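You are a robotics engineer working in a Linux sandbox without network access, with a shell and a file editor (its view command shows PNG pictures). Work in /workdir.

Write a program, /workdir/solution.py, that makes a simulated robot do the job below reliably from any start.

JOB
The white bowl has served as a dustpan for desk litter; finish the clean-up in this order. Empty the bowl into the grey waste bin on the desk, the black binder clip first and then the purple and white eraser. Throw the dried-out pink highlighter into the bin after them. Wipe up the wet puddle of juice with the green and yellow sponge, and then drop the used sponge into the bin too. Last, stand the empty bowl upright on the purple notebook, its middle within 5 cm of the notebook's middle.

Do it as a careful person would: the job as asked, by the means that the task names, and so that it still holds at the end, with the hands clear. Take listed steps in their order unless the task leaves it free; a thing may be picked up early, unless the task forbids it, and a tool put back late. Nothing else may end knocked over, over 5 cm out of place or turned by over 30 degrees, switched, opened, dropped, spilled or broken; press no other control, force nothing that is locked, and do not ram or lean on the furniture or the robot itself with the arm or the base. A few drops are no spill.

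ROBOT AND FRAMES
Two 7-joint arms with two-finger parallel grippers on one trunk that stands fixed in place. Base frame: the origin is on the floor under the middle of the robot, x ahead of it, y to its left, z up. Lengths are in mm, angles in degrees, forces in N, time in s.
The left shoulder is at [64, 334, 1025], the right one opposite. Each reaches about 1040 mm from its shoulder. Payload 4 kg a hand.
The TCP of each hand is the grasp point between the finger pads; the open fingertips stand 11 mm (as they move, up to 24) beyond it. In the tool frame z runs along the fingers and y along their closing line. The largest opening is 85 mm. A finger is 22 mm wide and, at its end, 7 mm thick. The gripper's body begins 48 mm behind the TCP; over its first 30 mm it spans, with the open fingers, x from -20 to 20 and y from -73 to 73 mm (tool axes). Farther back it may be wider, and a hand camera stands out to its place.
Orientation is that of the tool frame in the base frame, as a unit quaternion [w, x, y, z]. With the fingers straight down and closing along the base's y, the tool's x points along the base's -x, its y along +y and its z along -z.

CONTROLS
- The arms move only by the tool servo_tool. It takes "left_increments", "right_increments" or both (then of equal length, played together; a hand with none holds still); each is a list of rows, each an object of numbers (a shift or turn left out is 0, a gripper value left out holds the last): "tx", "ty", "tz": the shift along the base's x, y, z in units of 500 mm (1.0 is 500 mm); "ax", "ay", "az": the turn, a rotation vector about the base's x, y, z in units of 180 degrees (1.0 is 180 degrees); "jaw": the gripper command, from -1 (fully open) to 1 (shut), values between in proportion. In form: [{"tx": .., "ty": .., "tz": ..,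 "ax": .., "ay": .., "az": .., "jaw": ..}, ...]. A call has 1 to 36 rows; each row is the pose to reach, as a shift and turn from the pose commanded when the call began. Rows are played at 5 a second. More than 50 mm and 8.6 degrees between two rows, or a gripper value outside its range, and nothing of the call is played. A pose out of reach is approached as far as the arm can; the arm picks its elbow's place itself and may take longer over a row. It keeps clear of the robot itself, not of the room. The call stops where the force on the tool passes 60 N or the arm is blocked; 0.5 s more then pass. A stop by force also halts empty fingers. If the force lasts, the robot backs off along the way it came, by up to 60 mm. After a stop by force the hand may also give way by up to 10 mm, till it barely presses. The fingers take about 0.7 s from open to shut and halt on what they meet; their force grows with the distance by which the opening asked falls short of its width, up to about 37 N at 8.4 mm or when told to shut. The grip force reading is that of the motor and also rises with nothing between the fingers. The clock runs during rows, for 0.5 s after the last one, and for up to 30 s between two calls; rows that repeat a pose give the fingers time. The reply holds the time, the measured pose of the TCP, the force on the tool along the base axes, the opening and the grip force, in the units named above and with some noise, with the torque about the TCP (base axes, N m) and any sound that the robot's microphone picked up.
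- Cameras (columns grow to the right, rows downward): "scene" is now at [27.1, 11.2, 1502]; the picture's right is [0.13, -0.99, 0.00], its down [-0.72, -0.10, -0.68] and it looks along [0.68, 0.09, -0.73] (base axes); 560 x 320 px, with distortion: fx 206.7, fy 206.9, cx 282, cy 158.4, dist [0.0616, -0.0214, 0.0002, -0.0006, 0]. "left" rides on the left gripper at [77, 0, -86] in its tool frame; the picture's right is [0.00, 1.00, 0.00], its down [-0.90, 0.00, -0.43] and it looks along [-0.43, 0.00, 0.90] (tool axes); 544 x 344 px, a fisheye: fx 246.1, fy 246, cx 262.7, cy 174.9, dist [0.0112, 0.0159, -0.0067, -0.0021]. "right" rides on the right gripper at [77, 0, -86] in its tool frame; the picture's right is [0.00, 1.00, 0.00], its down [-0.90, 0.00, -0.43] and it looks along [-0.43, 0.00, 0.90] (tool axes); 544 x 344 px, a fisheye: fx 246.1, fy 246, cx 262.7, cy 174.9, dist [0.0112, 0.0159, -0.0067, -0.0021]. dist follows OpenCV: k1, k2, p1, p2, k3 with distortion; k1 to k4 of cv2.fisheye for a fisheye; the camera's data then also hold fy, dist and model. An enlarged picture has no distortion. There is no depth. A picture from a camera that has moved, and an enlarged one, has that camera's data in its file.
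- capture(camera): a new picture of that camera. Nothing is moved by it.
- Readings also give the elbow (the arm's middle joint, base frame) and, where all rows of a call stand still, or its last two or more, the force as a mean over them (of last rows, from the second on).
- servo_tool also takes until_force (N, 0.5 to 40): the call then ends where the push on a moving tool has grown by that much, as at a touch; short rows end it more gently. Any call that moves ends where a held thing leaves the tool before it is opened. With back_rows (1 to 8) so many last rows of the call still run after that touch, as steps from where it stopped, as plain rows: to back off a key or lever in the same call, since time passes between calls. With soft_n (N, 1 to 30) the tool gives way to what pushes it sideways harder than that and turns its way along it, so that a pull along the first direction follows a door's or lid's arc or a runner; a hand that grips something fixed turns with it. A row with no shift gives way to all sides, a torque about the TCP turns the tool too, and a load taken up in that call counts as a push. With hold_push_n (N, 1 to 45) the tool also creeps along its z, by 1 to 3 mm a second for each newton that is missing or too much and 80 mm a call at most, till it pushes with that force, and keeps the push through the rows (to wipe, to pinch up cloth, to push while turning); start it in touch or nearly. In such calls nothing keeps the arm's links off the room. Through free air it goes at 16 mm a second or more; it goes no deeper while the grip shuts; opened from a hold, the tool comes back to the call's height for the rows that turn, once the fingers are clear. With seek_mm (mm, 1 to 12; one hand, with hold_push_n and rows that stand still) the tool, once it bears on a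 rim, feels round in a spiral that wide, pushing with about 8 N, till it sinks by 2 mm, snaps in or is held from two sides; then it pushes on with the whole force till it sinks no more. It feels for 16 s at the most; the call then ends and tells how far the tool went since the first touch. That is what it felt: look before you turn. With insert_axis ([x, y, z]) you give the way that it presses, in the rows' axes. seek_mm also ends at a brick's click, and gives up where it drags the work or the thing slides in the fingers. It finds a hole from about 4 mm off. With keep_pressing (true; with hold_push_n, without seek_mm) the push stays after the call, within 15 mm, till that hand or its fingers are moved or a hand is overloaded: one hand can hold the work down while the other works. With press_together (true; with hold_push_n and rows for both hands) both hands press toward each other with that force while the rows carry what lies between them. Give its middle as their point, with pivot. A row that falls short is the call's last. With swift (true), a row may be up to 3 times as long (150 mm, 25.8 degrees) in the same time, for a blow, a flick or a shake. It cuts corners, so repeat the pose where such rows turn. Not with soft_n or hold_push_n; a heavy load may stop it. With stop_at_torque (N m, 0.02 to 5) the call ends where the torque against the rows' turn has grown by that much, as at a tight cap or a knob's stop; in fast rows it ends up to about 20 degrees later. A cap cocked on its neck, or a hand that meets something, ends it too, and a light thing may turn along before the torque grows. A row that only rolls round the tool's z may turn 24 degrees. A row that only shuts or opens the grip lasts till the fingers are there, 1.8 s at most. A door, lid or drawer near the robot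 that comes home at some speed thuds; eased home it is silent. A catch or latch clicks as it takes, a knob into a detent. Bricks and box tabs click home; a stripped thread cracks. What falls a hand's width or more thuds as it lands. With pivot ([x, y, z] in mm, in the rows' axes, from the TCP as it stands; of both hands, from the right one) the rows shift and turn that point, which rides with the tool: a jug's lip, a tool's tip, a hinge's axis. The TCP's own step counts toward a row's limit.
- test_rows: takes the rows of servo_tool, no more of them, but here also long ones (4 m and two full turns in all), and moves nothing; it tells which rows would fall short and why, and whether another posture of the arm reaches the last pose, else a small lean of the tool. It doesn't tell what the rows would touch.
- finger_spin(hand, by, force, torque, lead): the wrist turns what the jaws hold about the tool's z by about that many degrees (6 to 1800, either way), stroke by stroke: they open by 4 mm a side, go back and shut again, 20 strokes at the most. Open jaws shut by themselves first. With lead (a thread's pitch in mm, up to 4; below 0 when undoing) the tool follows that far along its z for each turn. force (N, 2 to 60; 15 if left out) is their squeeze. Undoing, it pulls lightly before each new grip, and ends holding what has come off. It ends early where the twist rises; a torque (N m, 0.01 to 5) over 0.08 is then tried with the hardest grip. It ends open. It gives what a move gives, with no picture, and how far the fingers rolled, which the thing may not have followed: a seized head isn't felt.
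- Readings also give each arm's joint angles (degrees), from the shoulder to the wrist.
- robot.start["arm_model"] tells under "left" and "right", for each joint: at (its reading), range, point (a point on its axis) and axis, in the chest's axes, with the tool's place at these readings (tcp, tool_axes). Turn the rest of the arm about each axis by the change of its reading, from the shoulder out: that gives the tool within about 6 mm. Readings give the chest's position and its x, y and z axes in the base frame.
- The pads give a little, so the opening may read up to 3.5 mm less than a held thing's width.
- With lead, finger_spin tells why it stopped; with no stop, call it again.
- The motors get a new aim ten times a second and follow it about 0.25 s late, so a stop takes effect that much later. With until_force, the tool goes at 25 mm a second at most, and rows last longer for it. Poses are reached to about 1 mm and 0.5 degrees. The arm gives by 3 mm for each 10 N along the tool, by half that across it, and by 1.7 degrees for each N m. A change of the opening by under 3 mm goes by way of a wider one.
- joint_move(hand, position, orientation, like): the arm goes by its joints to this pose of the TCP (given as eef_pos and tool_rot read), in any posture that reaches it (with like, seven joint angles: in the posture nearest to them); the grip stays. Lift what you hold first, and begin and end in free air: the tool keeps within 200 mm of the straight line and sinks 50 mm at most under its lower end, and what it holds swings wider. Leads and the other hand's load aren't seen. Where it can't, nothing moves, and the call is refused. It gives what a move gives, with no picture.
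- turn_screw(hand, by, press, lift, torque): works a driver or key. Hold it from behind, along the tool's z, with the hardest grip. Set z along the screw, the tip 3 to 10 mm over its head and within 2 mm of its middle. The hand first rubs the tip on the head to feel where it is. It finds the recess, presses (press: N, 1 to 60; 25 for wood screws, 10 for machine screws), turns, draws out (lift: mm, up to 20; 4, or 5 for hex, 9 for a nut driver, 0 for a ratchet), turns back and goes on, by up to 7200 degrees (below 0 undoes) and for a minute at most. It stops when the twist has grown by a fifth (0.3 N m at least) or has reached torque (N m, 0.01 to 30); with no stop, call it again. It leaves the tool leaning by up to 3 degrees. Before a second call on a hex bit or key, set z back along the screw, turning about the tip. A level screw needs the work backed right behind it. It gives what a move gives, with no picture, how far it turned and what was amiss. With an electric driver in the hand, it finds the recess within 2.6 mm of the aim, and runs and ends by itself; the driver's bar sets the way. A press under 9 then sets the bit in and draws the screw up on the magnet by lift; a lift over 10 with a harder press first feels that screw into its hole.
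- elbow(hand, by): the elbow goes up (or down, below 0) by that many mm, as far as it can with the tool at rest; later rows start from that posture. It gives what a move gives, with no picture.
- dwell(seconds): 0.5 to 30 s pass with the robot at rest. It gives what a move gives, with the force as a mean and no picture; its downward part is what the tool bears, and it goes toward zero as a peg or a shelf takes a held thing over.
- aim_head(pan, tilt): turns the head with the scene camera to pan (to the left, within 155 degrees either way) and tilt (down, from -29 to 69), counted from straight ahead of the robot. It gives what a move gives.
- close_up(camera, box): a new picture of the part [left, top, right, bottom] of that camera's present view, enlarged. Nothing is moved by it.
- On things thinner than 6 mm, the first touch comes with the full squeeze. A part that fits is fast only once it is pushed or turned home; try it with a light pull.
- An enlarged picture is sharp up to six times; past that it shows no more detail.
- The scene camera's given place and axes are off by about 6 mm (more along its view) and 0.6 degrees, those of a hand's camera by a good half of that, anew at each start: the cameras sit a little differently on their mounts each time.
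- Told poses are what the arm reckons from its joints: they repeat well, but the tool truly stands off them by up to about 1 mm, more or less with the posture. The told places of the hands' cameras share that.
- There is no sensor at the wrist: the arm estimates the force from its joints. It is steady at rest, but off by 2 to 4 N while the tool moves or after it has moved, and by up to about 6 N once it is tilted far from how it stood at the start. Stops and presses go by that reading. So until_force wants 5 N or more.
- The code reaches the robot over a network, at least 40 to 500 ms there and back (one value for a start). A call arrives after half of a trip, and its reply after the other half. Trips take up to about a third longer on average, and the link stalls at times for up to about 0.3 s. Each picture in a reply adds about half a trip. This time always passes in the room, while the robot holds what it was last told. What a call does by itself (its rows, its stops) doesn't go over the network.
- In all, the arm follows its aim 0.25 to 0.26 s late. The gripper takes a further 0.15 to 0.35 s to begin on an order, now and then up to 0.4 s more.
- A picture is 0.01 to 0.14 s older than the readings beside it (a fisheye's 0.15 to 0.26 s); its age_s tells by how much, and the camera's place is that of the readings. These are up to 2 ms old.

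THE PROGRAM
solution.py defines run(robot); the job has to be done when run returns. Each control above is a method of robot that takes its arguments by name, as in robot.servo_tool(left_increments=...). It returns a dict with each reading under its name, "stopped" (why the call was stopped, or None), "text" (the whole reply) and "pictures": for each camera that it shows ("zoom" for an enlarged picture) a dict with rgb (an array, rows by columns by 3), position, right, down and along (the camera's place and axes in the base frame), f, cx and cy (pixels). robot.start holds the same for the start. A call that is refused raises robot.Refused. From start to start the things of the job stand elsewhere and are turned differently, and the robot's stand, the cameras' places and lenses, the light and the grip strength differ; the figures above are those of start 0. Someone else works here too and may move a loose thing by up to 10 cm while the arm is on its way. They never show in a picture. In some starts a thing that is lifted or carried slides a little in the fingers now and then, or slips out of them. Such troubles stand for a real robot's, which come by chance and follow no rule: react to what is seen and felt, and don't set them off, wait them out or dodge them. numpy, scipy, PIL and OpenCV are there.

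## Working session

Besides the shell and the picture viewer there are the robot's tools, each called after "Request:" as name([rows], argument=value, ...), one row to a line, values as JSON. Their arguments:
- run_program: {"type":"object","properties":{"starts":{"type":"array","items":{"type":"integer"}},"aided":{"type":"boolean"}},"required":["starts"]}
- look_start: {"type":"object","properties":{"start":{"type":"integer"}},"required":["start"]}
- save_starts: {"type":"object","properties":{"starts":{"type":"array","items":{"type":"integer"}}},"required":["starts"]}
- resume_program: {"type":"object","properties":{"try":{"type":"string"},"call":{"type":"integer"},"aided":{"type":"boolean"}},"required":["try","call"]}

Start 0 reads:
clock: 0.0
left_eef_pos: [370.5, 66.5, 1210.6]
left_tool_rot: [0.0, 0.0, 1.0, 0.0]
left_contact_force: [0.0, 0.0, 0.0]
left_torque: [0.0, 0.0, 0.0]
left_gripper_width: 85.1
left_finger_force: 0.1
left_joint angles: [42.0, 14.5, 2.8, 59.3, -0.7, 106.3, 140.5]
left_elbow: [142.1, 262.9, 1432.0]
right_eef_pos: [307.8, -216.6, 1210.7]
right_tool_rot: [0.0, 0.0, 1.0, -0.001]
right_contact_force: [0.0, 0.0, 0.0]
right_torque: [0.0, 0.0, 0.0]
right_gripper_width: 85.1
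right_finger_force: 0.0
right_joint angles: [84.8, -9.5, 48.5, 81.7, 7.4, 104.5, 145.3]
right_elbow: [61.8, -394.9, 1440.9]
chest position: [0.1, -0.1, 1024.9]
chest axes: [[1.0, -0.0002, 0.0], [0.0002, 1.0, 0.0], [0.0, 0.0, 1.0]]
head pan, tilt: [7.7, 46.8]
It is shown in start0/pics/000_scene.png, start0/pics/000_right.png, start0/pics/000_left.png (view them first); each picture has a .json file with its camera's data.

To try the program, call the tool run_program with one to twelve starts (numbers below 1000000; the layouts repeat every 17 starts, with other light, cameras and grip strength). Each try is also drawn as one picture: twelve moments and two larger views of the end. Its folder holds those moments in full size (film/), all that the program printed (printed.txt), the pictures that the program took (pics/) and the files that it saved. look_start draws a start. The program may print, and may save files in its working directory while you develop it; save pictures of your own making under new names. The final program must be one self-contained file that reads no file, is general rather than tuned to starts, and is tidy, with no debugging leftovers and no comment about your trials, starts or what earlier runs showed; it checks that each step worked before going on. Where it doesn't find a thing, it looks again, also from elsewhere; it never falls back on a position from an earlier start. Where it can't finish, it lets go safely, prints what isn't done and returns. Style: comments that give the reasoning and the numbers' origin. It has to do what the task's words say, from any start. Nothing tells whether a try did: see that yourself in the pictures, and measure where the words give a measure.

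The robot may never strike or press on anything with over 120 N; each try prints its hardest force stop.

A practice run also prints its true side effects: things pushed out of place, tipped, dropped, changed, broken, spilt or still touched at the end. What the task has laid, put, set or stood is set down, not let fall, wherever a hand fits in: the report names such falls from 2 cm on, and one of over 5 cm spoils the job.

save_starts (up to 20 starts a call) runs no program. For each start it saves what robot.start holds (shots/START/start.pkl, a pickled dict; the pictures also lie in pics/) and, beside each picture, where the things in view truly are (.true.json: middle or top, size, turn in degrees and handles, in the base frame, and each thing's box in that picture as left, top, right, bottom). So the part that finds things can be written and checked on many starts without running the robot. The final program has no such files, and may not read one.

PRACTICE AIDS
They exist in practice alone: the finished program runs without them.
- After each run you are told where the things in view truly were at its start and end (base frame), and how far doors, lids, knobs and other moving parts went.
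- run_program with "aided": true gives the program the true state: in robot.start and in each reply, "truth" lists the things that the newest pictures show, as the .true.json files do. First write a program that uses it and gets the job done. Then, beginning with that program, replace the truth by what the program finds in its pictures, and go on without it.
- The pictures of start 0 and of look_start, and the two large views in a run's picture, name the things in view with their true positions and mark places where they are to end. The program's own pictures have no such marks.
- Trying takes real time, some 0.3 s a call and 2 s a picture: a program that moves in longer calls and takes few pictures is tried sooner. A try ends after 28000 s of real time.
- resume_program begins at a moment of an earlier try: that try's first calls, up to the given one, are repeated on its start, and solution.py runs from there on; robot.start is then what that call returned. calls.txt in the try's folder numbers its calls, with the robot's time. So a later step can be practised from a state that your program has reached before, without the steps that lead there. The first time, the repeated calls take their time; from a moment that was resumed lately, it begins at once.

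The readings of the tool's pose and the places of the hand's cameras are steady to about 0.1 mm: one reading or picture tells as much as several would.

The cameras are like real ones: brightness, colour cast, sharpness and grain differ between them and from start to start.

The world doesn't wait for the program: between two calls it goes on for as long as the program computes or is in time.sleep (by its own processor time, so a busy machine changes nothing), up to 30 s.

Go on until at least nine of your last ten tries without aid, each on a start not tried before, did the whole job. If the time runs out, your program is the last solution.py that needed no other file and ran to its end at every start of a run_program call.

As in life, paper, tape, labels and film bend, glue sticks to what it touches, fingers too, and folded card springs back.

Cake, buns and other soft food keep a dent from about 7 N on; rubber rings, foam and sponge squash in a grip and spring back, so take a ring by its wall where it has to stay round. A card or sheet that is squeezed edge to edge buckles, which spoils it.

```bash
cd /workdir; ls -laR . | head -50; cat start0/pics/*.json; nproc; free -g; python3 -V; pip list 2>/dev/null
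```

```text
.:
total 16
drwxr-xr-x  4 agent agent 4096 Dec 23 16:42 .
drwxr-xr-x 22 root  root  4096 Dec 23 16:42 ..
drwxr-xr-x  2 agent agent 4096 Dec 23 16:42 pics
drwxr-xr-x  3 agent agent 4096 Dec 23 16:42 start0

./pics:
total 8
drwxr-xr-x 2 agent agent 4096 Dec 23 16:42 .
drwxr-xr-x 4 agent agent 4096 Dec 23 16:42 ..

./start0:
total 12
drwxr-xr-x 3 agent agent 4096 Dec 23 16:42 .
drwxr-xr-x 4 agent agent 4096 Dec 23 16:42 ..
drwxr-xr-x 2 agent agent 4096 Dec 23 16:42 pics

./start0/pics:
total 772
drwxr-xr-x 2 agent agent   4096 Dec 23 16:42 .
drwxr-xr-x 3 agent agent   4096 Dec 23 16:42 ..
-rw-r--r-- 1 agent agent    267 Jan  1  1970 000_left.json
-rw-r--r-- 1 agent agent 287245 Jan  1  1970 000_left.png
-rw-r--r-- 1 agent agent    273 Jan  1  1970 000_right.json
-rw-r--r-- 1 agent agent 223494 Jan  1  1970 000_right.png
-rw-r--r-- 1 agent agent    271 Jan  1  1970 000_scene.json
-rw-r--r-- 1 agent agent 250633 Jan  1  1970 000_scene.png
{"position": [293.9, 66.4, 1294.3], "right": [-0.0005, 1.0, 0.0005], "down": [0.9033, 0.0002, 0.429], "along": [0.429, 0.0008, -0.9033], "f": 246.1, "cx": 262.7, "cy": 174.9, "fy": 246.0, "dist": [0.0112, 0.0159, -0.0067, -0.0021], "model": "fisheye", "age_s": 0.158}{"position": [231.4, -216.2, 1296.9], "right": [-0.0006, 1.0, -0.0011], "down": [0.9027, 0.0009, 0.4304], "along": [0.4304, -0.0008, -0.9027], "f": 246.1, "cx": 262.7, "cy": 174.9, "fy": 246.0, "dist": [0.0112, 0.0159, -0.0067, -0.0021], "model": "fisheye", "age_s": 0.202}{"position": [27.1, 11.2, 1502.0], "right": [0.1331, -0.9911, 0.0], "down": [-0.7225, -0.097, -0.6845], "along": [0.6784, 0.0911, -0.729], "f": 206.7, "cx": 282.0, "cy": 158.4, "fy": 206.9, "dist": [0.0616, -0.0214, 0.0002, -0.0006, 0], "model": "radial", "age_s": 0.023}2
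               total        used        free      shared  buff/cache   available
Mem:               3           0           3           0           0           3
Swap:              0           0           0
Python 3.13.15
```

View /workdir/start0/pics/000_scene.png

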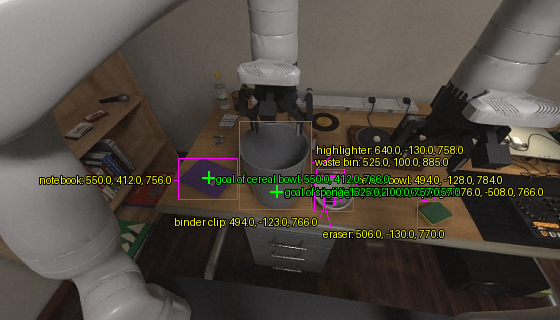

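View /workdir/start0/pics/000_left.png

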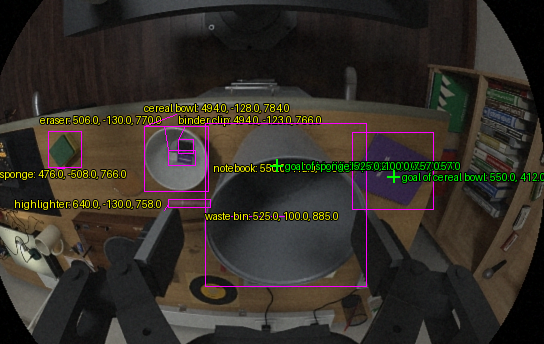

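View /workdir/start0/pics/000_right.png

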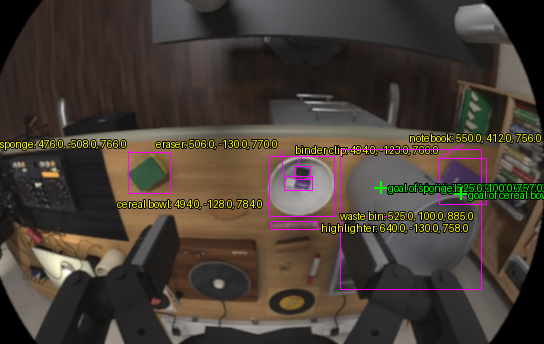

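Request:
save_starts(starts=[0,1,2,3,4,5,6,7,8,9,10,11,12,13,14,15,16])

```text
shots/0: start.pkl, pics/000_scene.true.json, pics/000_right.true.json, pics/000_left.true.json
shots/1: start.pkl, pics/000_scene.true.json, pics/000_right.true.json, pics/000_left.true.json
shots/2: start.pkl, pics/000_scene.true.json, pics/000_right.true.json, pics/000_left.true.json
shots/3: start.pkl, pics/000_scene.true.json, pics/000_right.true.json, pics/000_left.true.json
shots/4: start.pkl, pics/000_scene.true.json, pics/000_right.true.json, pics/000_left.true.json
shots/5: start.pkl, pics/000_scene.true.json, pics/000_right.true.json, pics/000_left.true.json
shots/6: start.pkl, pics/000_scene.true.json, pics/000_right.true.json, pics/000_left.true.json
shots/7: start.pkl, pics/000_scene.true.json, pics/000_right.true.json, pics/000_left.true.json
shots/8: start.pkl, pics/000_scene.true.json, pics/000_right.true.json, pics/000_left.true.json
shots/9: start.pkl, pics/000_scene.true.json, pics/000_right.true.json, pics/000_left.true.json
shots/10: start.pkl, pics/000_scene.true.json, pics/000_right.true.json, pics/000_left.true.json
shots/11: start.pkl, pics/000_scene.true.json, pics/000_right.true.json, pics/000_left.true.json
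shots/12: start.pkl, pics/000_scene.true.json, pics/000_right.true.json, pics/000_left.true.json
shots/13: start.pkl, pics/000_scene.true.json, pics/000_right.true.json, pics/000_left.true.json
shots/14: start.pkl, pics/000_scene.true.json, pics/000_right.true.json, pics/000_left.true.json
shots/15: start.pkl, pics/000_scene.true.json, pics/000_right.true.json, pics/000_left.true.json
shots/16: start.pkl, pics/000_scene.true.json, pics/000_right.true.json, pics/000_left.true.json
```

```bash
cd /workdir; python3 -c "
import numpy, scipy, cv2, PIL; print(numpy.__version__, scipy.__version__, cv2.__version__, PIL.__version__)
try:
    import matplotlib; print('mpl')
except Exception as e: print(e)
try:
    import sklearn; print('skl')
except Exception as e: print(e)
"
```

```text
2.3.5 1.16.1 4.12.0 12.3.0
No module named 'matplotlib'
No module named 'sklearn'
```

```bash
cd /workdir; ls -R shots/0; cat shots/0/pics/000_left.true.json; echo; python3 -c "
import pickle
s=pickle.load(open('shots/0/start.pkl','rb'))
for k,v in s.items():
    if k=='pictures':
        for c,p in v.items(): print(c,{a:(b if a!='rgb' else b.shape) for a,b in p.items()})
    else: print(k,repr(v))
"
```

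```text
shots/0:
pics
start.pkl

shots/0/pics:
000_left.json
000_left.png
000_left.true.json
000_right.json
000_right.png
000_right.true.json
000_scene.json
000_scene.png
000_scene.true.json
{"time_s": 0.0, "things": [{"name": "binder clip", "centre": [494.0, -123.0, 766.0], "size": [32.0, 53.0, 17.0], "yaw": -102.0, "tilt": 0, "foot_top_z": [758.0, 775.0], "box": [178, 139, 193, 153]}, {"name": "waste bin", "centre": [525.0, 100.0, 885.0], "size": [240.0, 240.0, 270.0], "yaw": -90.0, "tilt": 0, "foot_top_z": [750.0, 1020.0], "box": [205, 123, 366, 286]}, {"name": "eraser", "centre": [506.0, -130.0, 770.0], "size": [62.0, 22.0, 12.0], "yaw": -103.0, "tilt": 4, "foot_top_z": [763.0, 777.0], "box": [168, 150, 195, 165]}, {"name": "highlighter", "centre": [640.0, -130.0, 758.0], "size": [122.0, 17.0, 17.0], "yaw": -90.0, "tilt": 0, "foot_top_z": [750.0, 767.0], "box": [168, 199, 210, 207]}, {"name": "sponge", "centre": [476.0, -508.0, 766.0], "corners": [[524.0, -533.0, 753.0], [480.0, -454.0, 753.0], [428.0, -484.0, 767.0], [472.0, -562.0, 779.0]], "top_z": 782.0, "box": [48, 131, 81, 167]}, {"name": "cereal bowl", "centre": [494.0, -128.0, 784.0], "size": [150.0, 148.0, 68.0], "yaw": 168.0, "tilt": 0, "foot_top_z": [750.0, 818.0], "box": [144, 126, 208, 191]}, {"name": "notebook", "centre": [550.0, 412.0, 756.0], "size": [155.0, 210.0, 13.0], "yaw": 160.0, "tilt": 0, "foot_top_z": [750.0, 763.0], "box": [352, 132, 433, 209]}]}
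stopped None
text 'clock: 0.0\nleft_eef_pos: [370.5, 66.5, 1210.6]\nleft_tool_rot: [0.0, 0.0, 1.0, 0.0]\nleft_contact_force: [0.0, 0.0, 0.0]\nleft_torque: [0.0, 0.0, 0.0]\nleft_gripper_width: 85.1\nleft_finger_force: 0.1\nleft_joint angles: [42.0, 14.5, 2.8, 59.3, -0.7, 106.3, 140.5]\nleft_elbow: [142.1, 262.9, 1432.0]\nright_eef_pos: [307.8, -216.6, 1210.7]\nright_tool_rot: [0.0, 0.0, 1.0, -0.001]\nright_contact_force: [0.0, 0.0, 0.0]\nright_torque: [0.0, 0.0, 0.0]\nright_gripper_width: 85.1\nright_finger_force: 0.0\nright_joint angles: [84.8, -9.5, 48.5, 81.7, 7.4, 104.5, 145.3]\nright_elbow: [61.8, -394.9, 1440.9]\nchest position: [0.1, -0.1, 1024.9]\nchest axes: [[1.0, -0.0002, 0.0], [0.0002, 1.0, 0.0], [0.0, 0.0, 1.0]]\nhead pan, tilt: [7.7, 46.8]'
clock 0.0
left_eef_pos [370.5, 66.5, 1210.6]
left_tool_rot [0.0, 0.0, 1.0, 0.0]
left_contact_force [0.0, 0.0, 0.0]
left_torque [0.0, 0.0, 0.0]
left_gripper_width 85.1
left_finger_force 0.1
left_joint angles [42.0, 14.5, 2.8, 59.3, -0.7, 106.3, 140.5]
left_elbow [142.1, 262.9, 1432.0]
right_eef_pos [307.8, -216.6, 1210.7]
right_tool_rot [0.0, 0.0, 1.0, -0.001]
right_contact_force [0.0, 0.0, 0.0]
right_torque [0.0, 0.0, 0.0]
right_gripper_width 85.1
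right_finger_force 0.0
right_joint angles [84.8, -9.5, 48.5, 81.7, 7.4, 104.5, 145.3]
right_elbow [61.8, -394.9, 1440.9]
chest position [0.1, -0.1, 1024.9]
chest axes [[1.0, -0.0002, 0.0], [0.0002, 1.0, 0.0], [0.0, 0.0, 1.0]]
head pan, tilt [7.7, 46.8]
scene {'position': array([  27.1,   11.2, 1502. ]), 'right': array([ 0.1331, -0.9911,  0.    ]), 'down': array([-0.7225, -0.097 , -0.6845]), 'along': array([ 0.6784,  0.0911, -0.729 ]), 'f': 206.7, 'cx': 282.0, 'cy': 158.4, 'fy': 206.9, 'dist': array([ 0.0616, -0.0214,  0.0002, -0.0006,  0.    ]), 'model': 'radial', 'age_s': 0.023, 'rgb': (320, 560, 3)}
right {'position': array([ 231.4, -216.2, 1296.9]), 'right': array([-6.0e-04,  1.0e+00, -1.1e-03]), 'down': array([9.027e-01, 9.000e-04, 4.304e-01]), 'along': array([ 4.304e-01, -8.000e-04, -9.027e-01]), 'f': 246.1, 'cx': 262.7, 'cy': 174.9, 'fy': 246.0, 'dist': array([ 0.0112,  0.0159, -0.0067, -0.0021]), 'model': 'fisheye', 'age_s': 0.202, 'rgb': (344, 544, 3)}
left {'position': array([ 293.9,   66.4, 1294.3]), 'right': array([-5.e-04,  1.e+00,  5.e-04]), 'down': array([9.033e-01, 2.000e-04, 4.290e-01]), 'along': array([ 4.290e-01,  8.000e-04, -9.033e-01]), 'f': 246.1, 'cx': 262.7, 'cy': 174.9, 'fy': 246.0, 'dist': array([ 0.0112,  0.0159, -0.0067, -0.0021]), 'model': 'fisheye', 'age_s': 0.158, 'rgb': (344, 544, 3)}
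arm_model {'left': {'at': [42.03, 14.48, 2.83, 59.27, -0.74, 106.32, 140.46], 'range': [[-175.0, 175.0], [-126.0, 126.0], [-175.0, 175.0], [2.0, 145.0], [-175.0, 175.0], [-117.0, 117.0], [-175.0, 175.0]], 'point': [[60.0, 330.0, -128.4], [63.6, 334.0, 0.0], [106.9, 303.5, 203.7], [142.0, 263.3, 407.3], [292.3, 131.1, 465.6], [370.7, 66.3, 495.3], [370.5, 66.3, 327.8]], 'axis': [[0.0, 0.0, -1.0], [0.6696, 0.7428, 0.0], [0.1857, -0.1674, 0.9682], [0.6333, 0.7738, 0.0123], [0.7407, -0.6106, 0.2801], [0.6361, 0.7716, -0.0001], [-0.0007, 0.0005, -1.0]], 'slides': [False, False, False, False, False, False, False], 'tcp': [370.3, 66.3, 185.8], 'tool_axes': [[-1.0, -0.0006, 0.0007], [-0.0006, 1.0, 0.0005], [-0.0007, 0.0005, -1.0]]}, 'right': {'at': [84.78, -9.47, 48.54, 81.67, 7.4, 104.52, 145.28], 'range': [[-175.0, 175.0], [-126.0, 126.0], [-175.0, 175.0], [2.0, 145.0], [-175.0, 175.0], [-117.0, 117.0], [-175.0, 175.0]], 'point': [[60.0, -330.0, -128.4], [65.4, -330.5, 0.0], [68.6, -365.5, 207.5], [61.6, -394.9, 415.8], [223.6, -274.7, 468.8], [307.7, -216.1, 495.4], [307.7, -216.1, 327.9]], 'axis': [[0.0, 0.0, 1.0], [-0.9958, 0.091, 0.0], [0.015, 0.1638, -0.9864], [-0.592, 0.7964, 0.1233], [-0.7951, -0.5523, -0.2507], [-0.5702, 0.8215, -0.0014], [-0.0008, 0.0012, 1.0]], 'slides': [False, False, False, False, False, False, False], 'tcp': [307.8, -216.3, 185.9], 'tool_axes': [[-1.0, -0.0007, -0.0008], [-0.0007, 1.0, -0.0012], [0.0008, -0.0012, -1.0]]}}
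```

```bash
cd /workdir; cat > tools_truth.py <<'E'
import json,pickle,sys
def truth(s):
    T={}
    for c in ['scene','left','right']:
        for t in json.load(open(f'shots/{s}/pics/000_{c}.true.json'))['things']:
            T.setdefault(t['name'],t)
    return T
if __name__=='__main__':
  for s in range(17):
    st=pickle.load(open(f'shots/{s}/start.pkl','rb'))
    print('==',s,st['left_eef_pos'],st['left_tool_rot'],st['right_eef_pos'],st['right_tool_rot'],st['head pan, tilt'],st['chest position'],st['pictures']['scene']['f'],st['pictures']['left']['f'])
    for n,t in sorted(truth(s).items()):
        print('   ',n,{k:v for k,v in t.items() if k not in('name','box')})
E
python3 tools_truth.py
```

```text
== 0 [370.5, 66.5, 1210.6] [0.0, 0.0, 1.0, 0.0] [307.8, -216.6, 1210.7] [0.0, 0.0, 1.0, -0.001] [7.7, 46.8] [0.1, -0.1, 1024.9] 206.7 246.1
    binder clip {'centre': [494.0, -123.0, 766.0], 'size': [32.0, 53.0, 17.0], 'yaw': -102.0, 'tilt': 0, 'foot_top_z': [758.0, 775.0]}
    cereal bowl {'centre': [494.0, -128.0, 784.0], 'size': [150.0, 148.0, 68.0], 'yaw': 168.0, 'tilt': 0, 'foot_top_z': [750.0, 818.0]}
    eraser {'centre': [506.0, -130.0, 770.0], 'size': [62.0, 22.0, 12.0], 'yaw': -103.0, 'tilt': 4, 'foot_top_z': [763.0, 777.0]}
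    highlighter {'centre': [640.0, -130.0, 758.0], 'size': [122.0, 17.0, 17.0], 'yaw': -90.0, 'tilt': 0, 'foot_top_z': [750.0, 767.0]}
    notebook {'centre': [550.0, 412.0, 756.0], 'size': [155.0, 210.0, 13.0], 'yaw': 160.0, 'tilt': 0, 'foot_top_z': [750.0, 763.0]}
    sponge {'centre': [476.0, -508.0, 766.0], 'corners': [[524.0, -533.0, 753.0], [480.0, -454.0, 753.0], [428.0, -484.0, 767.0], [472.0, -562.0, 779.0]], 'top_z': 782.0}
    waste bin {'centre': [525.0, 100.0, 885.0], 'size': [240.0, 240.0, 270.0], 'yaw': -90.0, 'tilt': 0, 'foot_top_z': [750.0, 1020.0]}
== 1 [458.6, 34.8, 1211.0] [0.0, -0.001, 1.0, 0.0] [360.6, -285.3, 1211.0] [0.0, 0.0, 1.0, 0.0] [4.2, 43.8] [-0.0, -0.0, 1024.7] 258.6 246.1
    binder clip {'centre': [500.0, -358.0, 766.0], 'size': [32.0, 53.0, 17.0], 'yaw': -174.0, 'tilt': 0, 'foot_top_z': [758.0, 775.0]}
    cereal bowl {'centre': [495.0, -359.0, 784.0], 'size': [150.0, 148.0, 68.0], 'yaw': 96.0, 'tilt': 0, 'foot_top_z': [750.0, 818.0]}
    eraser {'centre': [496.0, -371.0, 770.0], 'size': [62.0, 22.0, 12.0], 'yaw': -175.0, 'tilt': 4, 'foot_top_z': [763.0, 777.0]}
    highlighter {'centre': [690.0, -130.0, 758.0], 'size': [122.0, 17.0, 17.0], 'yaw': -90.0, 'tilt': 0, 'foot_top_z': [750.0, 767.0]}
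    notebook {'centre': [542.0, 472.0, 756.0], 'size': [155.0, 210.0, 13.0], 'yaw': -31.0, 'tilt': 0, 'foot_top_z': [750.0, 763.0]}
    sponge {'centre': [686.0, -500.0, 766.0], 'corners': [[723.0, -540.0, 753.0], [709.0, -451.0, 779.0], [649.0, -460.0, 753.0], [663.0, -549.0, 753.0]], 'top_z': 782.0}
    waste bin {'centre': [524.0, 52.0, 885.0], 'size': [240.0, 240.0, 270.0], 'yaw': 91.0, 'tilt': 0, 'foot_top_z': [750.0, 1020.0]}
== 2 [372.5, 52.1, 1211.0] [0.0, 0.0, 1.0, 0.0] [289.8, -240.4, 1267.3] [-0.001, 0.001, 1.0, 0.0] [6.0, 53.5] [0.1, -0.1, 1024.8] 216.8 246.1
    binder clip {'centre': [462.0, -244.0, 766.0], 'size': [32.0, 53.0, 17.0], 'yaw': 90.0, 'tilt': 0, 'foot_top_z': [758.0, 775.0]}
    cereal bowl {'centre': [462.0, -239.0, 784.0], 'size': [150.0, 148.0, 68.0], 'yaw': 0.0, 'tilt': 0, 'foot_top_z': [750.0, 818.0]}
    eraser {'centre': [450.0, -239.0, 770.0], 'size': [62.0, 22.0, 12.0], 'yaw': 89.0, 'tilt': 4, 'foot_top_z': [763.0, 777.0]}
    highlighter {'centre': [606.0, -138.0, 758.0], 'size': [122.0, 17.0, 17.0], 'yaw': 34.0, 'tilt': 0, 'foot_top_z': [750.0, 767.0]}
    notebook {'centre': [517.0, 408.0, 756.0], 'size': [155.0, 210.0, 13.0], 'yaw': -128.0, 'tilt': 0, 'foot_top_z': [750.0, 763.0]}
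    sponge {'centre': [608.0, -564.0, 766.0], 'corners': [[662.0, -560.0, 753.0], [584.0, -516.0, 767.0], [554.0, -568.0, 753.0], [632.0, -612.0, 753.0]], 'top_z': 782.0}
    waste bin {'centre': [525.0, 50.0, 885.0], 'size': [240.0, 240.0, 270.0], 'yaw': -90.0, 'tilt': 0, 'foot_top_z': [750.0, 1020.0]}
== 3 [357.0, 118.4, 1211.1] [0.0, 0.0, 1.0, 0.0] [309.9, -212.8, 1211.4] [0.001, 0.001, 1.0, 0.0] [12.4, 52.0] [0.0, 0.0, 1024.8] 245.3 246.1
    binder clip {'centre': [423.0, -138.0, 766.0], 'size': [32.0, 53.0, 17.0], 'yaw': -179.0, 'tilt': 0, 'foot_top_z': [758.0, 775.0]}
    cereal bowl {'centre': [418.0, -139.0, 784.0], 'size': [150.0, 148.0, 68.0], 'yaw': 91.0, 'tilt': 0, 'foot_top_z': [750.0, 818.0]}
    eraser {'centre': [418.0, -151.0, 770.0], 'size': [62.0, 22.0, 12.0], 'yaw': 180.0, 'tilt': 4, 'foot_top_z': [763.0, 777.0]}
    highlighter {'centre': [590.0, -80.0, 758.0], 'size': [122.0, 17.0, 17.0], 'yaw': -90.0, 'tilt': 0, 'foot_top_z': [750.0, 767.0]}
    notebook {'centre': [461.0, 463.0, 756.0], 'size': [155.0, 210.0, 13.0], 'yaw': 162.0, 'tilt': 0, 'foot_top_z': [750.0, 763.0]}
    sponge {'centre': [435.0, -387.0, 766.0], 'corners': [[468.0, -344.0, 753.0], [408.0, -340.0, 767.0], [402.0, -430.0, 779.0], [462.0, -434.0, 753.0]], 'top_z': 782.0}
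    waste bin {'centre': [422.0, 141.0, 885.0], 'size': [240.0, 240.0, 270.0], 'yaw': 4.0, 'tilt': 0, 'foot_top_z': [750.0, 1020.0]}
== 4 [364.6, 91.6, 1237.7] [0.0, 0.0, 1.0, 0.0] [347.0, -146.5, 1210.9] [0.001, 0.0, 1.0, 0.0] [4.6, 48.2] [-0.0, 0.0, 1025.0] 200.8 246.1
    binder clip {'centre': [570.0, -121.0, 766.0], 'size': [32.0, 53.0, 17.0], 'yaw': 0.0, 'tilt': 0, 'foot_top_z': [758.0, 775.0]}
    cereal bowl {'centre': [575.0, -120.0, 784.0], 'size': [150.0, 148.0, 68.0], 'yaw': -90.0, 'tilt': 0, 'foot_top_z': [750.0, 818.0]}
    eraser {'centre': [575.0, -108.0, 770.0], 'size': [62.0, 22.0, 12.0], 'yaw': -1.0, 'tilt': 4, 'foot_top_z': [763.0, 777.0]}
    highlighter {'centre': [649.0, -17.0, 758.0], 'size': [122.0, 17.0, 17.0], 'yaw': -174.0, 'tilt': 0, 'foot_top_z': [750.0, 767.0]}
    notebook {'centre': [525.0, 410.0, 756.0], 'size': [155.0, 210.0, 13.0], 'yaw': -58.0, 'tilt': 0, 'foot_top_z': [750.0, 763.0]}
    sponge {'centre': [534.0, -275.0, 766.0], 'corners': [[565.0, -231.0, 753.0], [505.0, -229.0, 753.0], [503.0, -319.0, 767.0], [563.0, -321.0, 753.0]], 'top_z': 782.0}
    waste bin {'centre': [575.0, 150.0, 885.0], 'size': [240.0, 240.0, 270.0], 'yaw': -90.0, 'tilt': 0, 'foot_top_z': [750.0, 1020.0]}
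== 5 [457.3, 47.8, 1211.1] [0.0, 0.0, 1.0, 0.0] [318.8, -199.2, 1210.9] [0.0, 0.0, 1.0, 0.0] [-8.9, 54.5] [-0.1, 0.1, 1024.9] 241.7 246.1
    binder clip {'centre': [459.0, -143.0, 766.0], 'size': [32.0, 53.0, 17.0], 'yaw': -9.0, 'tilt': 0, 'foot_top_z': [758.0, 775.0]}
    cereal bowl {'centre': [464.0, -143.0, 784.0], 'size': [150.0, 148.0, 68.0], 'yaw': -99.0, 'tilt': 0, 'foot_top_z': [750.0, 818.0]}
    eraser {'centre': [466.0, -131.0, 770.0], 'size': [62.0, 22.0, 12.0], 'yaw': -10.0, 'tilt': 4, 'foot_top_z': [763.0, 777.0]}
    highlighter {'centre': [640.0, -130.0, 758.0], 'size': [122.0, 17.0, 17.0], 'yaw': -90.0, 'tilt': 0, 'foot_top_z': [750.0, 767.0]}
    notebook {'centre': [483.0, 407.0, 756.0], 'size': [155.0, 210.0, 13.0], 'yaw': 92.0, 'tilt': 0, 'foot_top_z': [750.0, 763.0]}
    sponge {'centre': [435.0, -429.0, 766.0], 'corners': [[487.0, -416.0, 767.0], [403.0, -386.0, 779.0], [383.0, -442.0, 779.0], [467.0, -472.0, 753.0]], 'top_z': 782.0}
    waste bin {'centre': [520.0, 89.0, 885.0], 'size': [240.0, 240.0, 270.0], 'yaw': -4.0, 'tilt': 0, 'foot_top_z': [750.0, 1020.0]}
== 6 [372.6, 50.9, 1210.7] [0.0, 0.001, 1.0, 0.0] [359.5, -286.8, 1211.1] [0.0, 0.0, 1.0, 0.0] [-3.1, 56.4] [0.2, 0.2, 1024.8] 224.4 246.1
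    binder clip {'centre': [596.0, -149.0, 766.0], 'size': [32.0, 53.0, 17.0], 'yaw': 26.0, 'tilt': 0, 'foot_top_z': [758.0, 775.0]}
    cereal bowl {'centre': [600.0, -146.0, 784.0], 'size': [150.0, 148.0, 68.0], 'yaw': -64.0, 'tilt': 0, 'foot_top_z': [750.0, 818.0]}
    eraser {'centre': [595.0, -135.0, 770.0], 'size': [62.0, 22.0, 12.0], 'yaw': 25.0, 'tilt': 4, 'foot_top_z': [763.0, 777.0]}
    highlighter {'centre': [454.0, -185.0, 758.0], 'size': [122.0, 17.0, 17.0], 'yaw': -91.0, 'tilt': 0, 'foot_top_z': [750.0, 767.0]}
    notebook {'centre': [581.0, 415.0, 756.0], 'size': [155.0, 210.0, 13.0], 'yaw': -163.0, 'tilt': 0, 'foot_top_z': [750.0, 763.0]}
    sponge {'centre': [485.0, -526.0, 766.0], 'corners': [[537.0, -512.0, 753.0], [452.0, -484.0, 753.0], [433.0, -540.0, 779.0], [518.0, -568.0, 779.0]], 'top_z': 782.0}
    waste bin {'centre': [537.0, 136.0, 885.0], 'size': [240.0, 240.0, 270.0], 'yaw': 78.0, 'tilt': 0, 'foot_top_z': [750.0, 1020.0]}
== 7 [370.6, 64.1, 1211.1] [0.0, 0.0, 1.0, 0.0] [322.7, -193.0, 1210.9] [0.0, 0.0, 1.0, 0.0] [3.1, 56.5] [0.0, 0.1, 1024.8] 218.9 246.1
    binder clip {'centre': [506.0, -141.0, 766.0], 'size': [32.0, 53.0, 17.0], 'yaw': 59.0, 'tilt': 0, 'foot_top_z': [758.0, 775.0]}
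    cereal bowl {'centre': [508.0, -136.0, 784.0], 'size': [150.0, 148.0, 68.0], 'yaw': -31.0, 'tilt': 0, 'foot_top_z': [750.0, 818.0]}
    eraser {'centre': [498.0, -130.0, 770.0], 'size': [62.0, 22.0, 12.0], 'yaw': 58.0, 'tilt': 4, 'foot_top_z': [763.0, 777.0]}
    highlighter {'centre': [640.0, -130.0, 758.0], 'size': [122.0, 17.0, 17.0], 'yaw': -90.0, 'tilt': 0, 'foot_top_z': [750.0, 767.0]}
    notebook {'centre': [564.0, 368.0, 756.0], 'size': [155.0, 210.0, 13.0], 'yaw': 5.0, 'tilt': 0, 'foot_top_z': [750.0, 763.0]}
    sponge {'centre': [611.0, -496.0, 766.0], 'corners': [[665.0, -498.0, 753.0], [634.0, -447.0, 753.0], [557.0, -493.0, 767.0], [588.0, -545.0, 753.0]], 'top_z': 782.0}
    waste bin {'centre': [525.0, 100.0, 885.0], 'size': [240.0, 240.0, 270.0], 'yaw': -90.0, 'tilt': 0, 'foot_top_z': [750.0, 1020.0]}
== 8 [368.3, 74.9, 1211.1] [0.0, 0.0, 1.0, 0.0] [313.3, -209.4, 1211.1] [0.0, 0.0, 1.0, 0.0] [4.4, 49.4] [-0.1, -0.1, 1024.8] 240.8 246.1
    binder clip {'centre': [464.0, -175.0, 766.0], 'size': [32.0, 53.0, 17.0], 'yaw': 177.0, 'tilt': 0, 'foot_top_z': [758.0, 775.0]}
    cereal bowl {'centre': [459.0, -175.0, 784.0], 'size': [150.0, 148.0, 68.0], 'yaw': 88.0, 'tilt': 0, 'foot_top_z': [750.0, 818.0]}
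    eraser {'centre': [459.0, -187.0, 770.0], 'size': [62.0, 22.0, 12.0], 'yaw': 176.0, 'tilt': 4, 'foot_top_z': [763.0, 777.0]}
    highlighter {'centre': [623.0, -183.0, 758.0], 'size': [122.0, 17.0, 17.0], 'yaw': -73.0, 'tilt': 0, 'foot_top_z': [750.0, 767.0]}
    notebook {'centre': [600.0, 489.0, 756.0], 'size': [155.0, 210.0, 13.0], 'yaw': -112.0, 'tilt': 0, 'foot_top_z': [750.0, 763.0]}
    sponge {'centre': [453.0, -423.0, 766.0], 'corners': [[503.0, -403.0, 753.0], [415.0, -385.0, 767.0], [403.0, -443.0, 753.0], [491.0, -461.0, 753.0]], 'top_z': 782.0}
    waste bin {'centre': [480.0, 91.0, 885.0], 'size': [240.0, 240.0, 270.0], 'yaw': 82.0, 'tilt': 0, 'foot_top_z': [750.0, 1020.0]}
== 9 [355.5, 123.9, 1211.1] [0.001, 0.0, 1.0, 0.0] [325.7, -187.6, 1233.4] [0.0, 0.0, 1.0, 0.001] [6.7, 56.0] [0.0, -0.1, 1024.8] 248.6 246.1
    binder clip {'centre': [530.0, -70.0, 766.0], 'size': [32.0, 53.0, 17.0], 'yaw': 83.0, 'tilt': 0, 'foot_top_z': [758.0, 775.0]}
    cereal bowl {'centre': [530.0, -65.0, 784.0], 'size': [150.0, 148.0, 68.0], 'yaw': -7.0, 'tilt': 0, 'foot_top_z': [750.0, 818.0]}
    eraser {'centre': [518.0, -64.0, 770.0], 'size': [62.0, 22.0, 12.0], 'yaw': 82.0, 'tilt': 4, 'foot_top_z': [763.0, 777.0]}
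    highlighter {'centre': [640.0, -80.0, 758.0], 'size': [122.0, 17.0, 17.0], 'yaw': -90.0, 'tilt': 0, 'foot_top_z': [750.0, 767.0]}
    notebook {'centre': [470.0, 455.0, 756.0], 'size': [155.0, 210.0, 13.0], 'yaw': 4.0, 'tilt': 0, 'foot_top_z': [750.0, 763.0]}
    sponge {'centre': [442.0, -219.0, 766.0], 'corners': [[481.0, -181.0, 753.0], [422.0, -169.0, 753.0], [403.0, -257.0, 779.0], [462.0, -269.0, 753.0]], 'top_z': 782.0}
    waste bin {'centre': [496.0, 183.0, 885.0], 'size': [240.0, 240.0, 270.0], 'yaw': -80.0, 'tilt': 0, 'foot_top_z': [750.0, 1020.0]}
== 10 [370.4, 66.1, 1210.8] [0.0, 0.0, 1.0, 0.0] [319.2, -198.5, 1211.0] [0.0, 0.0, 1.0, -0.001] [3.4, 54.6] [0.1, -0.0, 1024.9] 236.9 246.1
    binder clip {'centre': [543.0, -155.0, 766.0], 'size': [32.0, 53.0, 17.0], 'yaw': -81.0, 'tilt': 0, 'foot_top_z': [758.0, 775.0]}
    cereal bowl {'centre': [544.0, -160.0, 784.0], 'size': [150.0, 148.0, 68.0], 'yaw': -171.0, 'tilt': 0, 'foot_top_z': [750.0, 818.0]}
    eraser {'centre': [556.0, -158.0, 770.0], 'size': [62.0, 22.0, 12.0], 'yaw': -82.0, 'tilt': 4, 'foot_top_z': [763.0, 777.0]}
    highlighter {'centre': [690.0, -130.0, 758.0], 'size': [122.0, 17.0, 17.0], 'yaw': -90.0, 'tilt': 0, 'foot_top_z': [750.0, 767.0]}
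    notebook {'centre': [574.0, 396.0, 756.0], 'size': [155.0, 210.0, 13.0], 'yaw': 73.0, 'tilt': 0, 'foot_top_z': [750.0, 763.0]}
    sponge {'centre': [528.0, -465.0, 766.0], 'corners': [[559.0, -421.0, 753.0], [500.0, -419.0, 753.0], [496.0, -509.0, 767.0], [556.0, -511.0, 753.0]], 'top_z': 782.0}
    waste bin {'centre': [525.0, 126.0, 885.0], 'size': [240.0, 240.0, 270.0], 'yaw': -95.0, 'tilt': 0, 'foot_top_z': [750.0, 1020.0]}
== 11 [353.7, 128.3, 1210.8] [-0.001, 0.0, 1.0, 0.001] [349.5, -139.3, 1210.9] [-0.001, 0.001, 1.0, -0.001] [19.1, 46.3] [0.0, 0.2, 1024.7] 208.4 246.1
    binder clip {'centre': [520.0, -121.0, 766.0], 'size': [32.0, 53.0, 17.0], 'yaw': 0.0, 'tilt': 0, 'foot_top_z': [758.0, 775.0]}
    cereal bowl {'centre': [525.0, -120.0, 784.0], 'size': [150.0, 148.0, 68.0], 'yaw': -90.0, 'tilt': 0, 'foot_top_z': [750.0, 818.0]}
    eraser {'centre': [525.0, -108.0, 770.0], 'size': [62.0, 22.0, 12.0], 'yaw': -1.0, 'tilt': 4, 'foot_top_z': [763.0, 777.0]}
    highlighter {'centre': [570.0, -11.0, 758.0], 'size': [122.0, 17.0, 17.0], 'yaw': -13.0, 'tilt': 0, 'foot_top_z': [750.0, 767.0]}
    notebook {'centre': [636.0, 517.0, 756.0], 'size': [155.0, 210.0, 13.0], 'yaw': 13.0, 'tilt': 0, 'foot_top_z': [750.0, 763.0]}
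    sponge {'centre': [462.0, -305.0, 766.0], 'corners': [[509.0, -278.0, 767.0], [455.0, -252.0, 753.0], [415.0, -332.0, 753.0], [469.0, -359.0, 753.0]], 'top_z': 782.0}
    waste bin {'centre': [525.0, 150.0, 885.0], 'size': [240.0, 240.0, 270.0], 'yaw': -90.0, 'tilt': 0, 'foot_top_z': [750.0, 1020.0]}
== 12 [366.8, 84.4, 1210.3] [-0.001, -0.001, 1.0, 0.0] [309.3, -213.5, 1236.4] [-0.001, 0.0, 1.0, -0.001] [-7.5, 49.8] [0.1, 0.0, 1024.8] 207.1 246.1
    binder clip {'centre': [517.0, -188.0, 766.0], 'size': [32.0, 53.0, 17.0], 'yaw': -83.0, 'tilt': 0, 'foot_top_z': [758.0, 775.0]}
    cereal bowl {'centre': [518.0, -193.0, 784.0], 'size': [150.0, 148.0, 68.0], 'yaw': -173.0, 'tilt': 0, 'foot_top_z': [750.0, 818.0]}
    eraser {'centre': [530.0, -191.0, 770.0], 'size': [62.0, 22.0, 12.0], 'yaw': -84.0, 'tilt': 4, 'foot_top_z': [763.0, 777.0]}
    highlighter {'centre': [640.0, -180.0, 758.0], 'size': [122.0, 17.0, 17.0], 'yaw': -90.0, 'tilt': 0, 'foot_top_z': [750.0, 767.0]}
    notebook {'centre': [607.0, 408.0, 756.0], 'size': [155.0, 210.0, 13.0], 'yaw': -161.0, 'tilt': 0, 'foot_top_z': [750.0, 763.0]}
    sponge {'centre': [469.0, -438.0, 766.0], 'corners': [[501.0, -395.0, 779.0], [442.0, -392.0, 753.0], [437.0, -481.0, 753.0], [496.0, -484.0, 753.0]], 'top_z': 782.0}
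    waste bin {'centre': [487.0, 81.0, 885.0], 'size': [240.0, 240.0, 270.0], 'yaw': -103.0, 'tilt': 0, 'foot_top_z': [750.0, 1020.0]}
== 13 [370.6, 64.2, 1211.0] [0.0, 0.0, 1.0, 0.0] [302.5, -223.0, 1250.3] [0.0, 0.0, 1.0, 0.0] [7.0, 50.3] [0.0, 0.2, 1024.9] 233.9 246.1
    binder clip {'centre': [570.0, -171.0, 766.0], 'size': [32.0, 53.0, 17.0], 'yaw': 0.0, 'tilt': 0, 'foot_top_z': [758.0, 775.0]}
    cereal bowl {'centre': [575.0, -170.0, 784.0], 'size': [150.0, 148.0, 68.0], 'yaw': -90.0, 'tilt': 0, 'foot_top_z': [750.0, 818.0]}
    eraser {'centre': [575.0, -158.0, 770.0], 'size': [62.0, 22.0, 12.0], 'yaw': -1.0, 'tilt': 4, 'foot_top_z': [763.0, 777.0]}
    highlighter {'centre': [531.0, -61.0, 758.0], 'size': [122.0, 17.0, 17.0], 'yaw': -169.0, 'tilt': 0, 'foot_top_z': [750.0, 767.0]}
    notebook {'centre': [590.0, 475.0, 756.0], 'size': [155.0, 210.0, 13.0], 'yaw': -130.0, 'tilt': 0, 'foot_top_z': [750.0, 763.0]}
    sponge {'centre': [517.0, -511.0, 766.0], 'corners': [[558.0, -477.0, 753.0], [501.0, -460.0, 753.0], [475.0, -545.0, 767.0], [533.0, -563.0, 753.0]], 'top_z': 782.0}
    waste bin {'centre': [537.0, 154.0, 885.0], 'size': [240.0, 240.0, 270.0], 'yaw': -178.0, 'tilt': 0, 'foot_top_z': [750.0, 1020.0]}
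== 14 [362.6, 102.4, 1211.1] [0.002, 0.0, 1.0, 0.002] [307.0, -217.6, 1210.8] [0.0, 0.0, 1.0, 0.0] [-4.0, 52.0] [-0.1, -0.0, 1025.0] 253.3 246.1
    binder clip {'centre': [523.0, -136.0, 766.0], 'size': [32.0, 53.0, 17.0], 'yaw': -55.0, 'tilt': 0, 'foot_top_z': [758.0, 775.0]}
    cereal bowl {'centre': [526.0, -140.0, 784.0], 'size': [150.0, 148.0, 68.0], 'yaw': -145.0, 'tilt': 0, 'foot_top_z': [750.0, 818.0]}
    eraser {'centre': [536.0, -133.0, 770.0], 'size': [62.0, 22.0, 12.0], 'yaw': -56.0, 'tilt': 4, 'foot_top_z': [763.0, 777.0]}
    highlighter {'centre': [690.0, -130.0, 758.0], 'size': [122.0, 17.0, 17.0], 'yaw': -90.0, 'tilt': 0, 'foot_top_z': [750.0, 767.0]}
    notebook {'centre': [636.0, 465.0, 756.0], 'size': [155.0, 210.0, 13.0], 'yaw': -173.0, 'tilt': 0, 'foot_top_z': [750.0, 763.0]}
    sponge {'centre': [478.0, -567.0, 766.0], 'corners': [[532.0, -565.0, 767.0], [455.0, -518.0, 753.0], [424.0, -570.0, 779.0], [501.0, -616.0, 779.0]], 'top_z': 782.0}
    waste bin {'centre': [575.0, 100.0, 885.0], 'size': [240.0, 240.0, 270.0], 'yaw': -90.0, 'tilt': 0, 'foot_top_z': [750.0, 1020.0]}
== 15 [364.0, 98.0, 1210.9] [0.0, -0.001, 1.0, 0.0] [318.9, -200.4, 1210.9] [0.0, 0.002, 1.0, -0.002] [3.1, 48.4] [-0.1, 0.1, 1024.7] 261.2 246.1
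    binder clip {'centre': [526.0, -125.0, 766.0], 'size': [32.0, 53.0, 17.0], 'yaw': 1.0, 'tilt': 0, 'foot_top_z': [758.0, 775.0]}
    cereal bowl {'centre': [531.0, -124.0, 784.0], 'size': [150.0, 148.0, 68.0], 'yaw': -89.0, 'tilt': 0, 'foot_top_z': [750.0, 818.0]}
    eraser {'centre': [531.0, -112.0, 770.0], 'size': [62.0, 22.0, 12.0], 'yaw': 0.0, 'tilt': 4, 'foot_top_z': [763.0, 777.0]}
    highlighter {'centre': [640.0, -130.0, 758.0], 'size': [122.0, 17.0, 17.0], 'yaw': -90.0, 'tilt': 0, 'foot_top_z': [750.0, 767.0]}
    notebook {'centre': [549.0, 450.0, 756.0], 'size': [155.0, 210.0, 13.0], 'yaw': -161.0, 'tilt': 0, 'foot_top_z': [750.0, 763.0]}
    sponge {'centre': [542.0, -540.0, 766.0], 'corners': [[591.0, -518.0, 767.0], [503.0, -503.0, 779.0], [493.0, -562.0, 753.0], [581.0, -577.0, 753.0]], 'top_z': 782.0}
    waste bin {'centre': [489.0, 120.0, 885.0], 'size': [240.0, 240.0, 270.0], 'yaw': 102.0, 'tilt': 0, 'foot_top_z': [750.0, 1020.0]}
== 16 [367.8, 79.3, 1210.7] [0.0, 0.001, 1.0, 0.0] [332.2, -177.3, 1211.4] [0.001, 0.001, 1.0, 0.0] [-8.9, 52.9] [0.2, 0.0, 1024.7] 237.6 246.1
    binder clip {'centre': [559.0, -141.0, 766.0], 'size': [32.0, 53.0, 17.0], 'yaw': -173.0, 'tilt': 0, 'foot_top_z': [758.0, 775.0]}
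    cereal bowl {'centre': [554.0, -142.0, 784.0], 'size': [150.0, 148.0, 68.0], 'yaw': 97.0, 'tilt': 0, 'foot_top_z': [750.0, 818.0]}
    eraser {'centre': [556.0, -154.0, 770.0], 'size': [62.0, 22.0, 12.0], 'yaw': -174.0, 'tilt': 4, 'foot_top_z': [763.0, 777.0]}
    highlighter {'centre': [647.0, -29.0, 758.0], 'size': [122.0, 17.0, 17.0], 'yaw': 175.0, 'tilt': 0, 'foot_top_z': [750.0, 767.0]}
    notebook {'centre': [529.0, 426.0, 756.0], 'size': [155.0, 210.0, 13.0], 'yaw': -12.0, 'tilt': 0, 'foot_top_z': [750.0, 763.0]}
    sponge {'centre': [556.0, -554.0, 766.0], 'corners': [[610.0, -554.0, 753.0], [577.0, -504.0, 753.0], [502.0, -554.0, 767.0], [535.0, -604.0, 753.0]], 'top_z': 782.0}
    waste bin {'centre': [540.0, 149.0, 885.0], 'size': [240.0, 240.0, 270.0], 'yaw': 94.0, 'tilt': 0, 'foot_top_z': [750.0, 1020.0]}
```

```bash
cd /workdir; mkdir -p view; python3 -c "
import cv2,numpy as np
for g in range(6):
    rows=[]
    for s in range(g*3,min(17,g*3+3)):
        ims=[cv2.imread(f'shots/{s}/pics/000_{c}.png') for c in ['scene','left','right']]
        ims[0]=cv2.copyMakeBorder(ims[0],0,24,0,0,0)
        r=np.hstack(ims); cv2.putText(r,str(s),(5,338),0,0.7,(0,255,255),2); rows.append(r)
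    cv2.imwrite(f'view/g{g}.png',np.vstack(rows))
"
```

```text
(no output)
```

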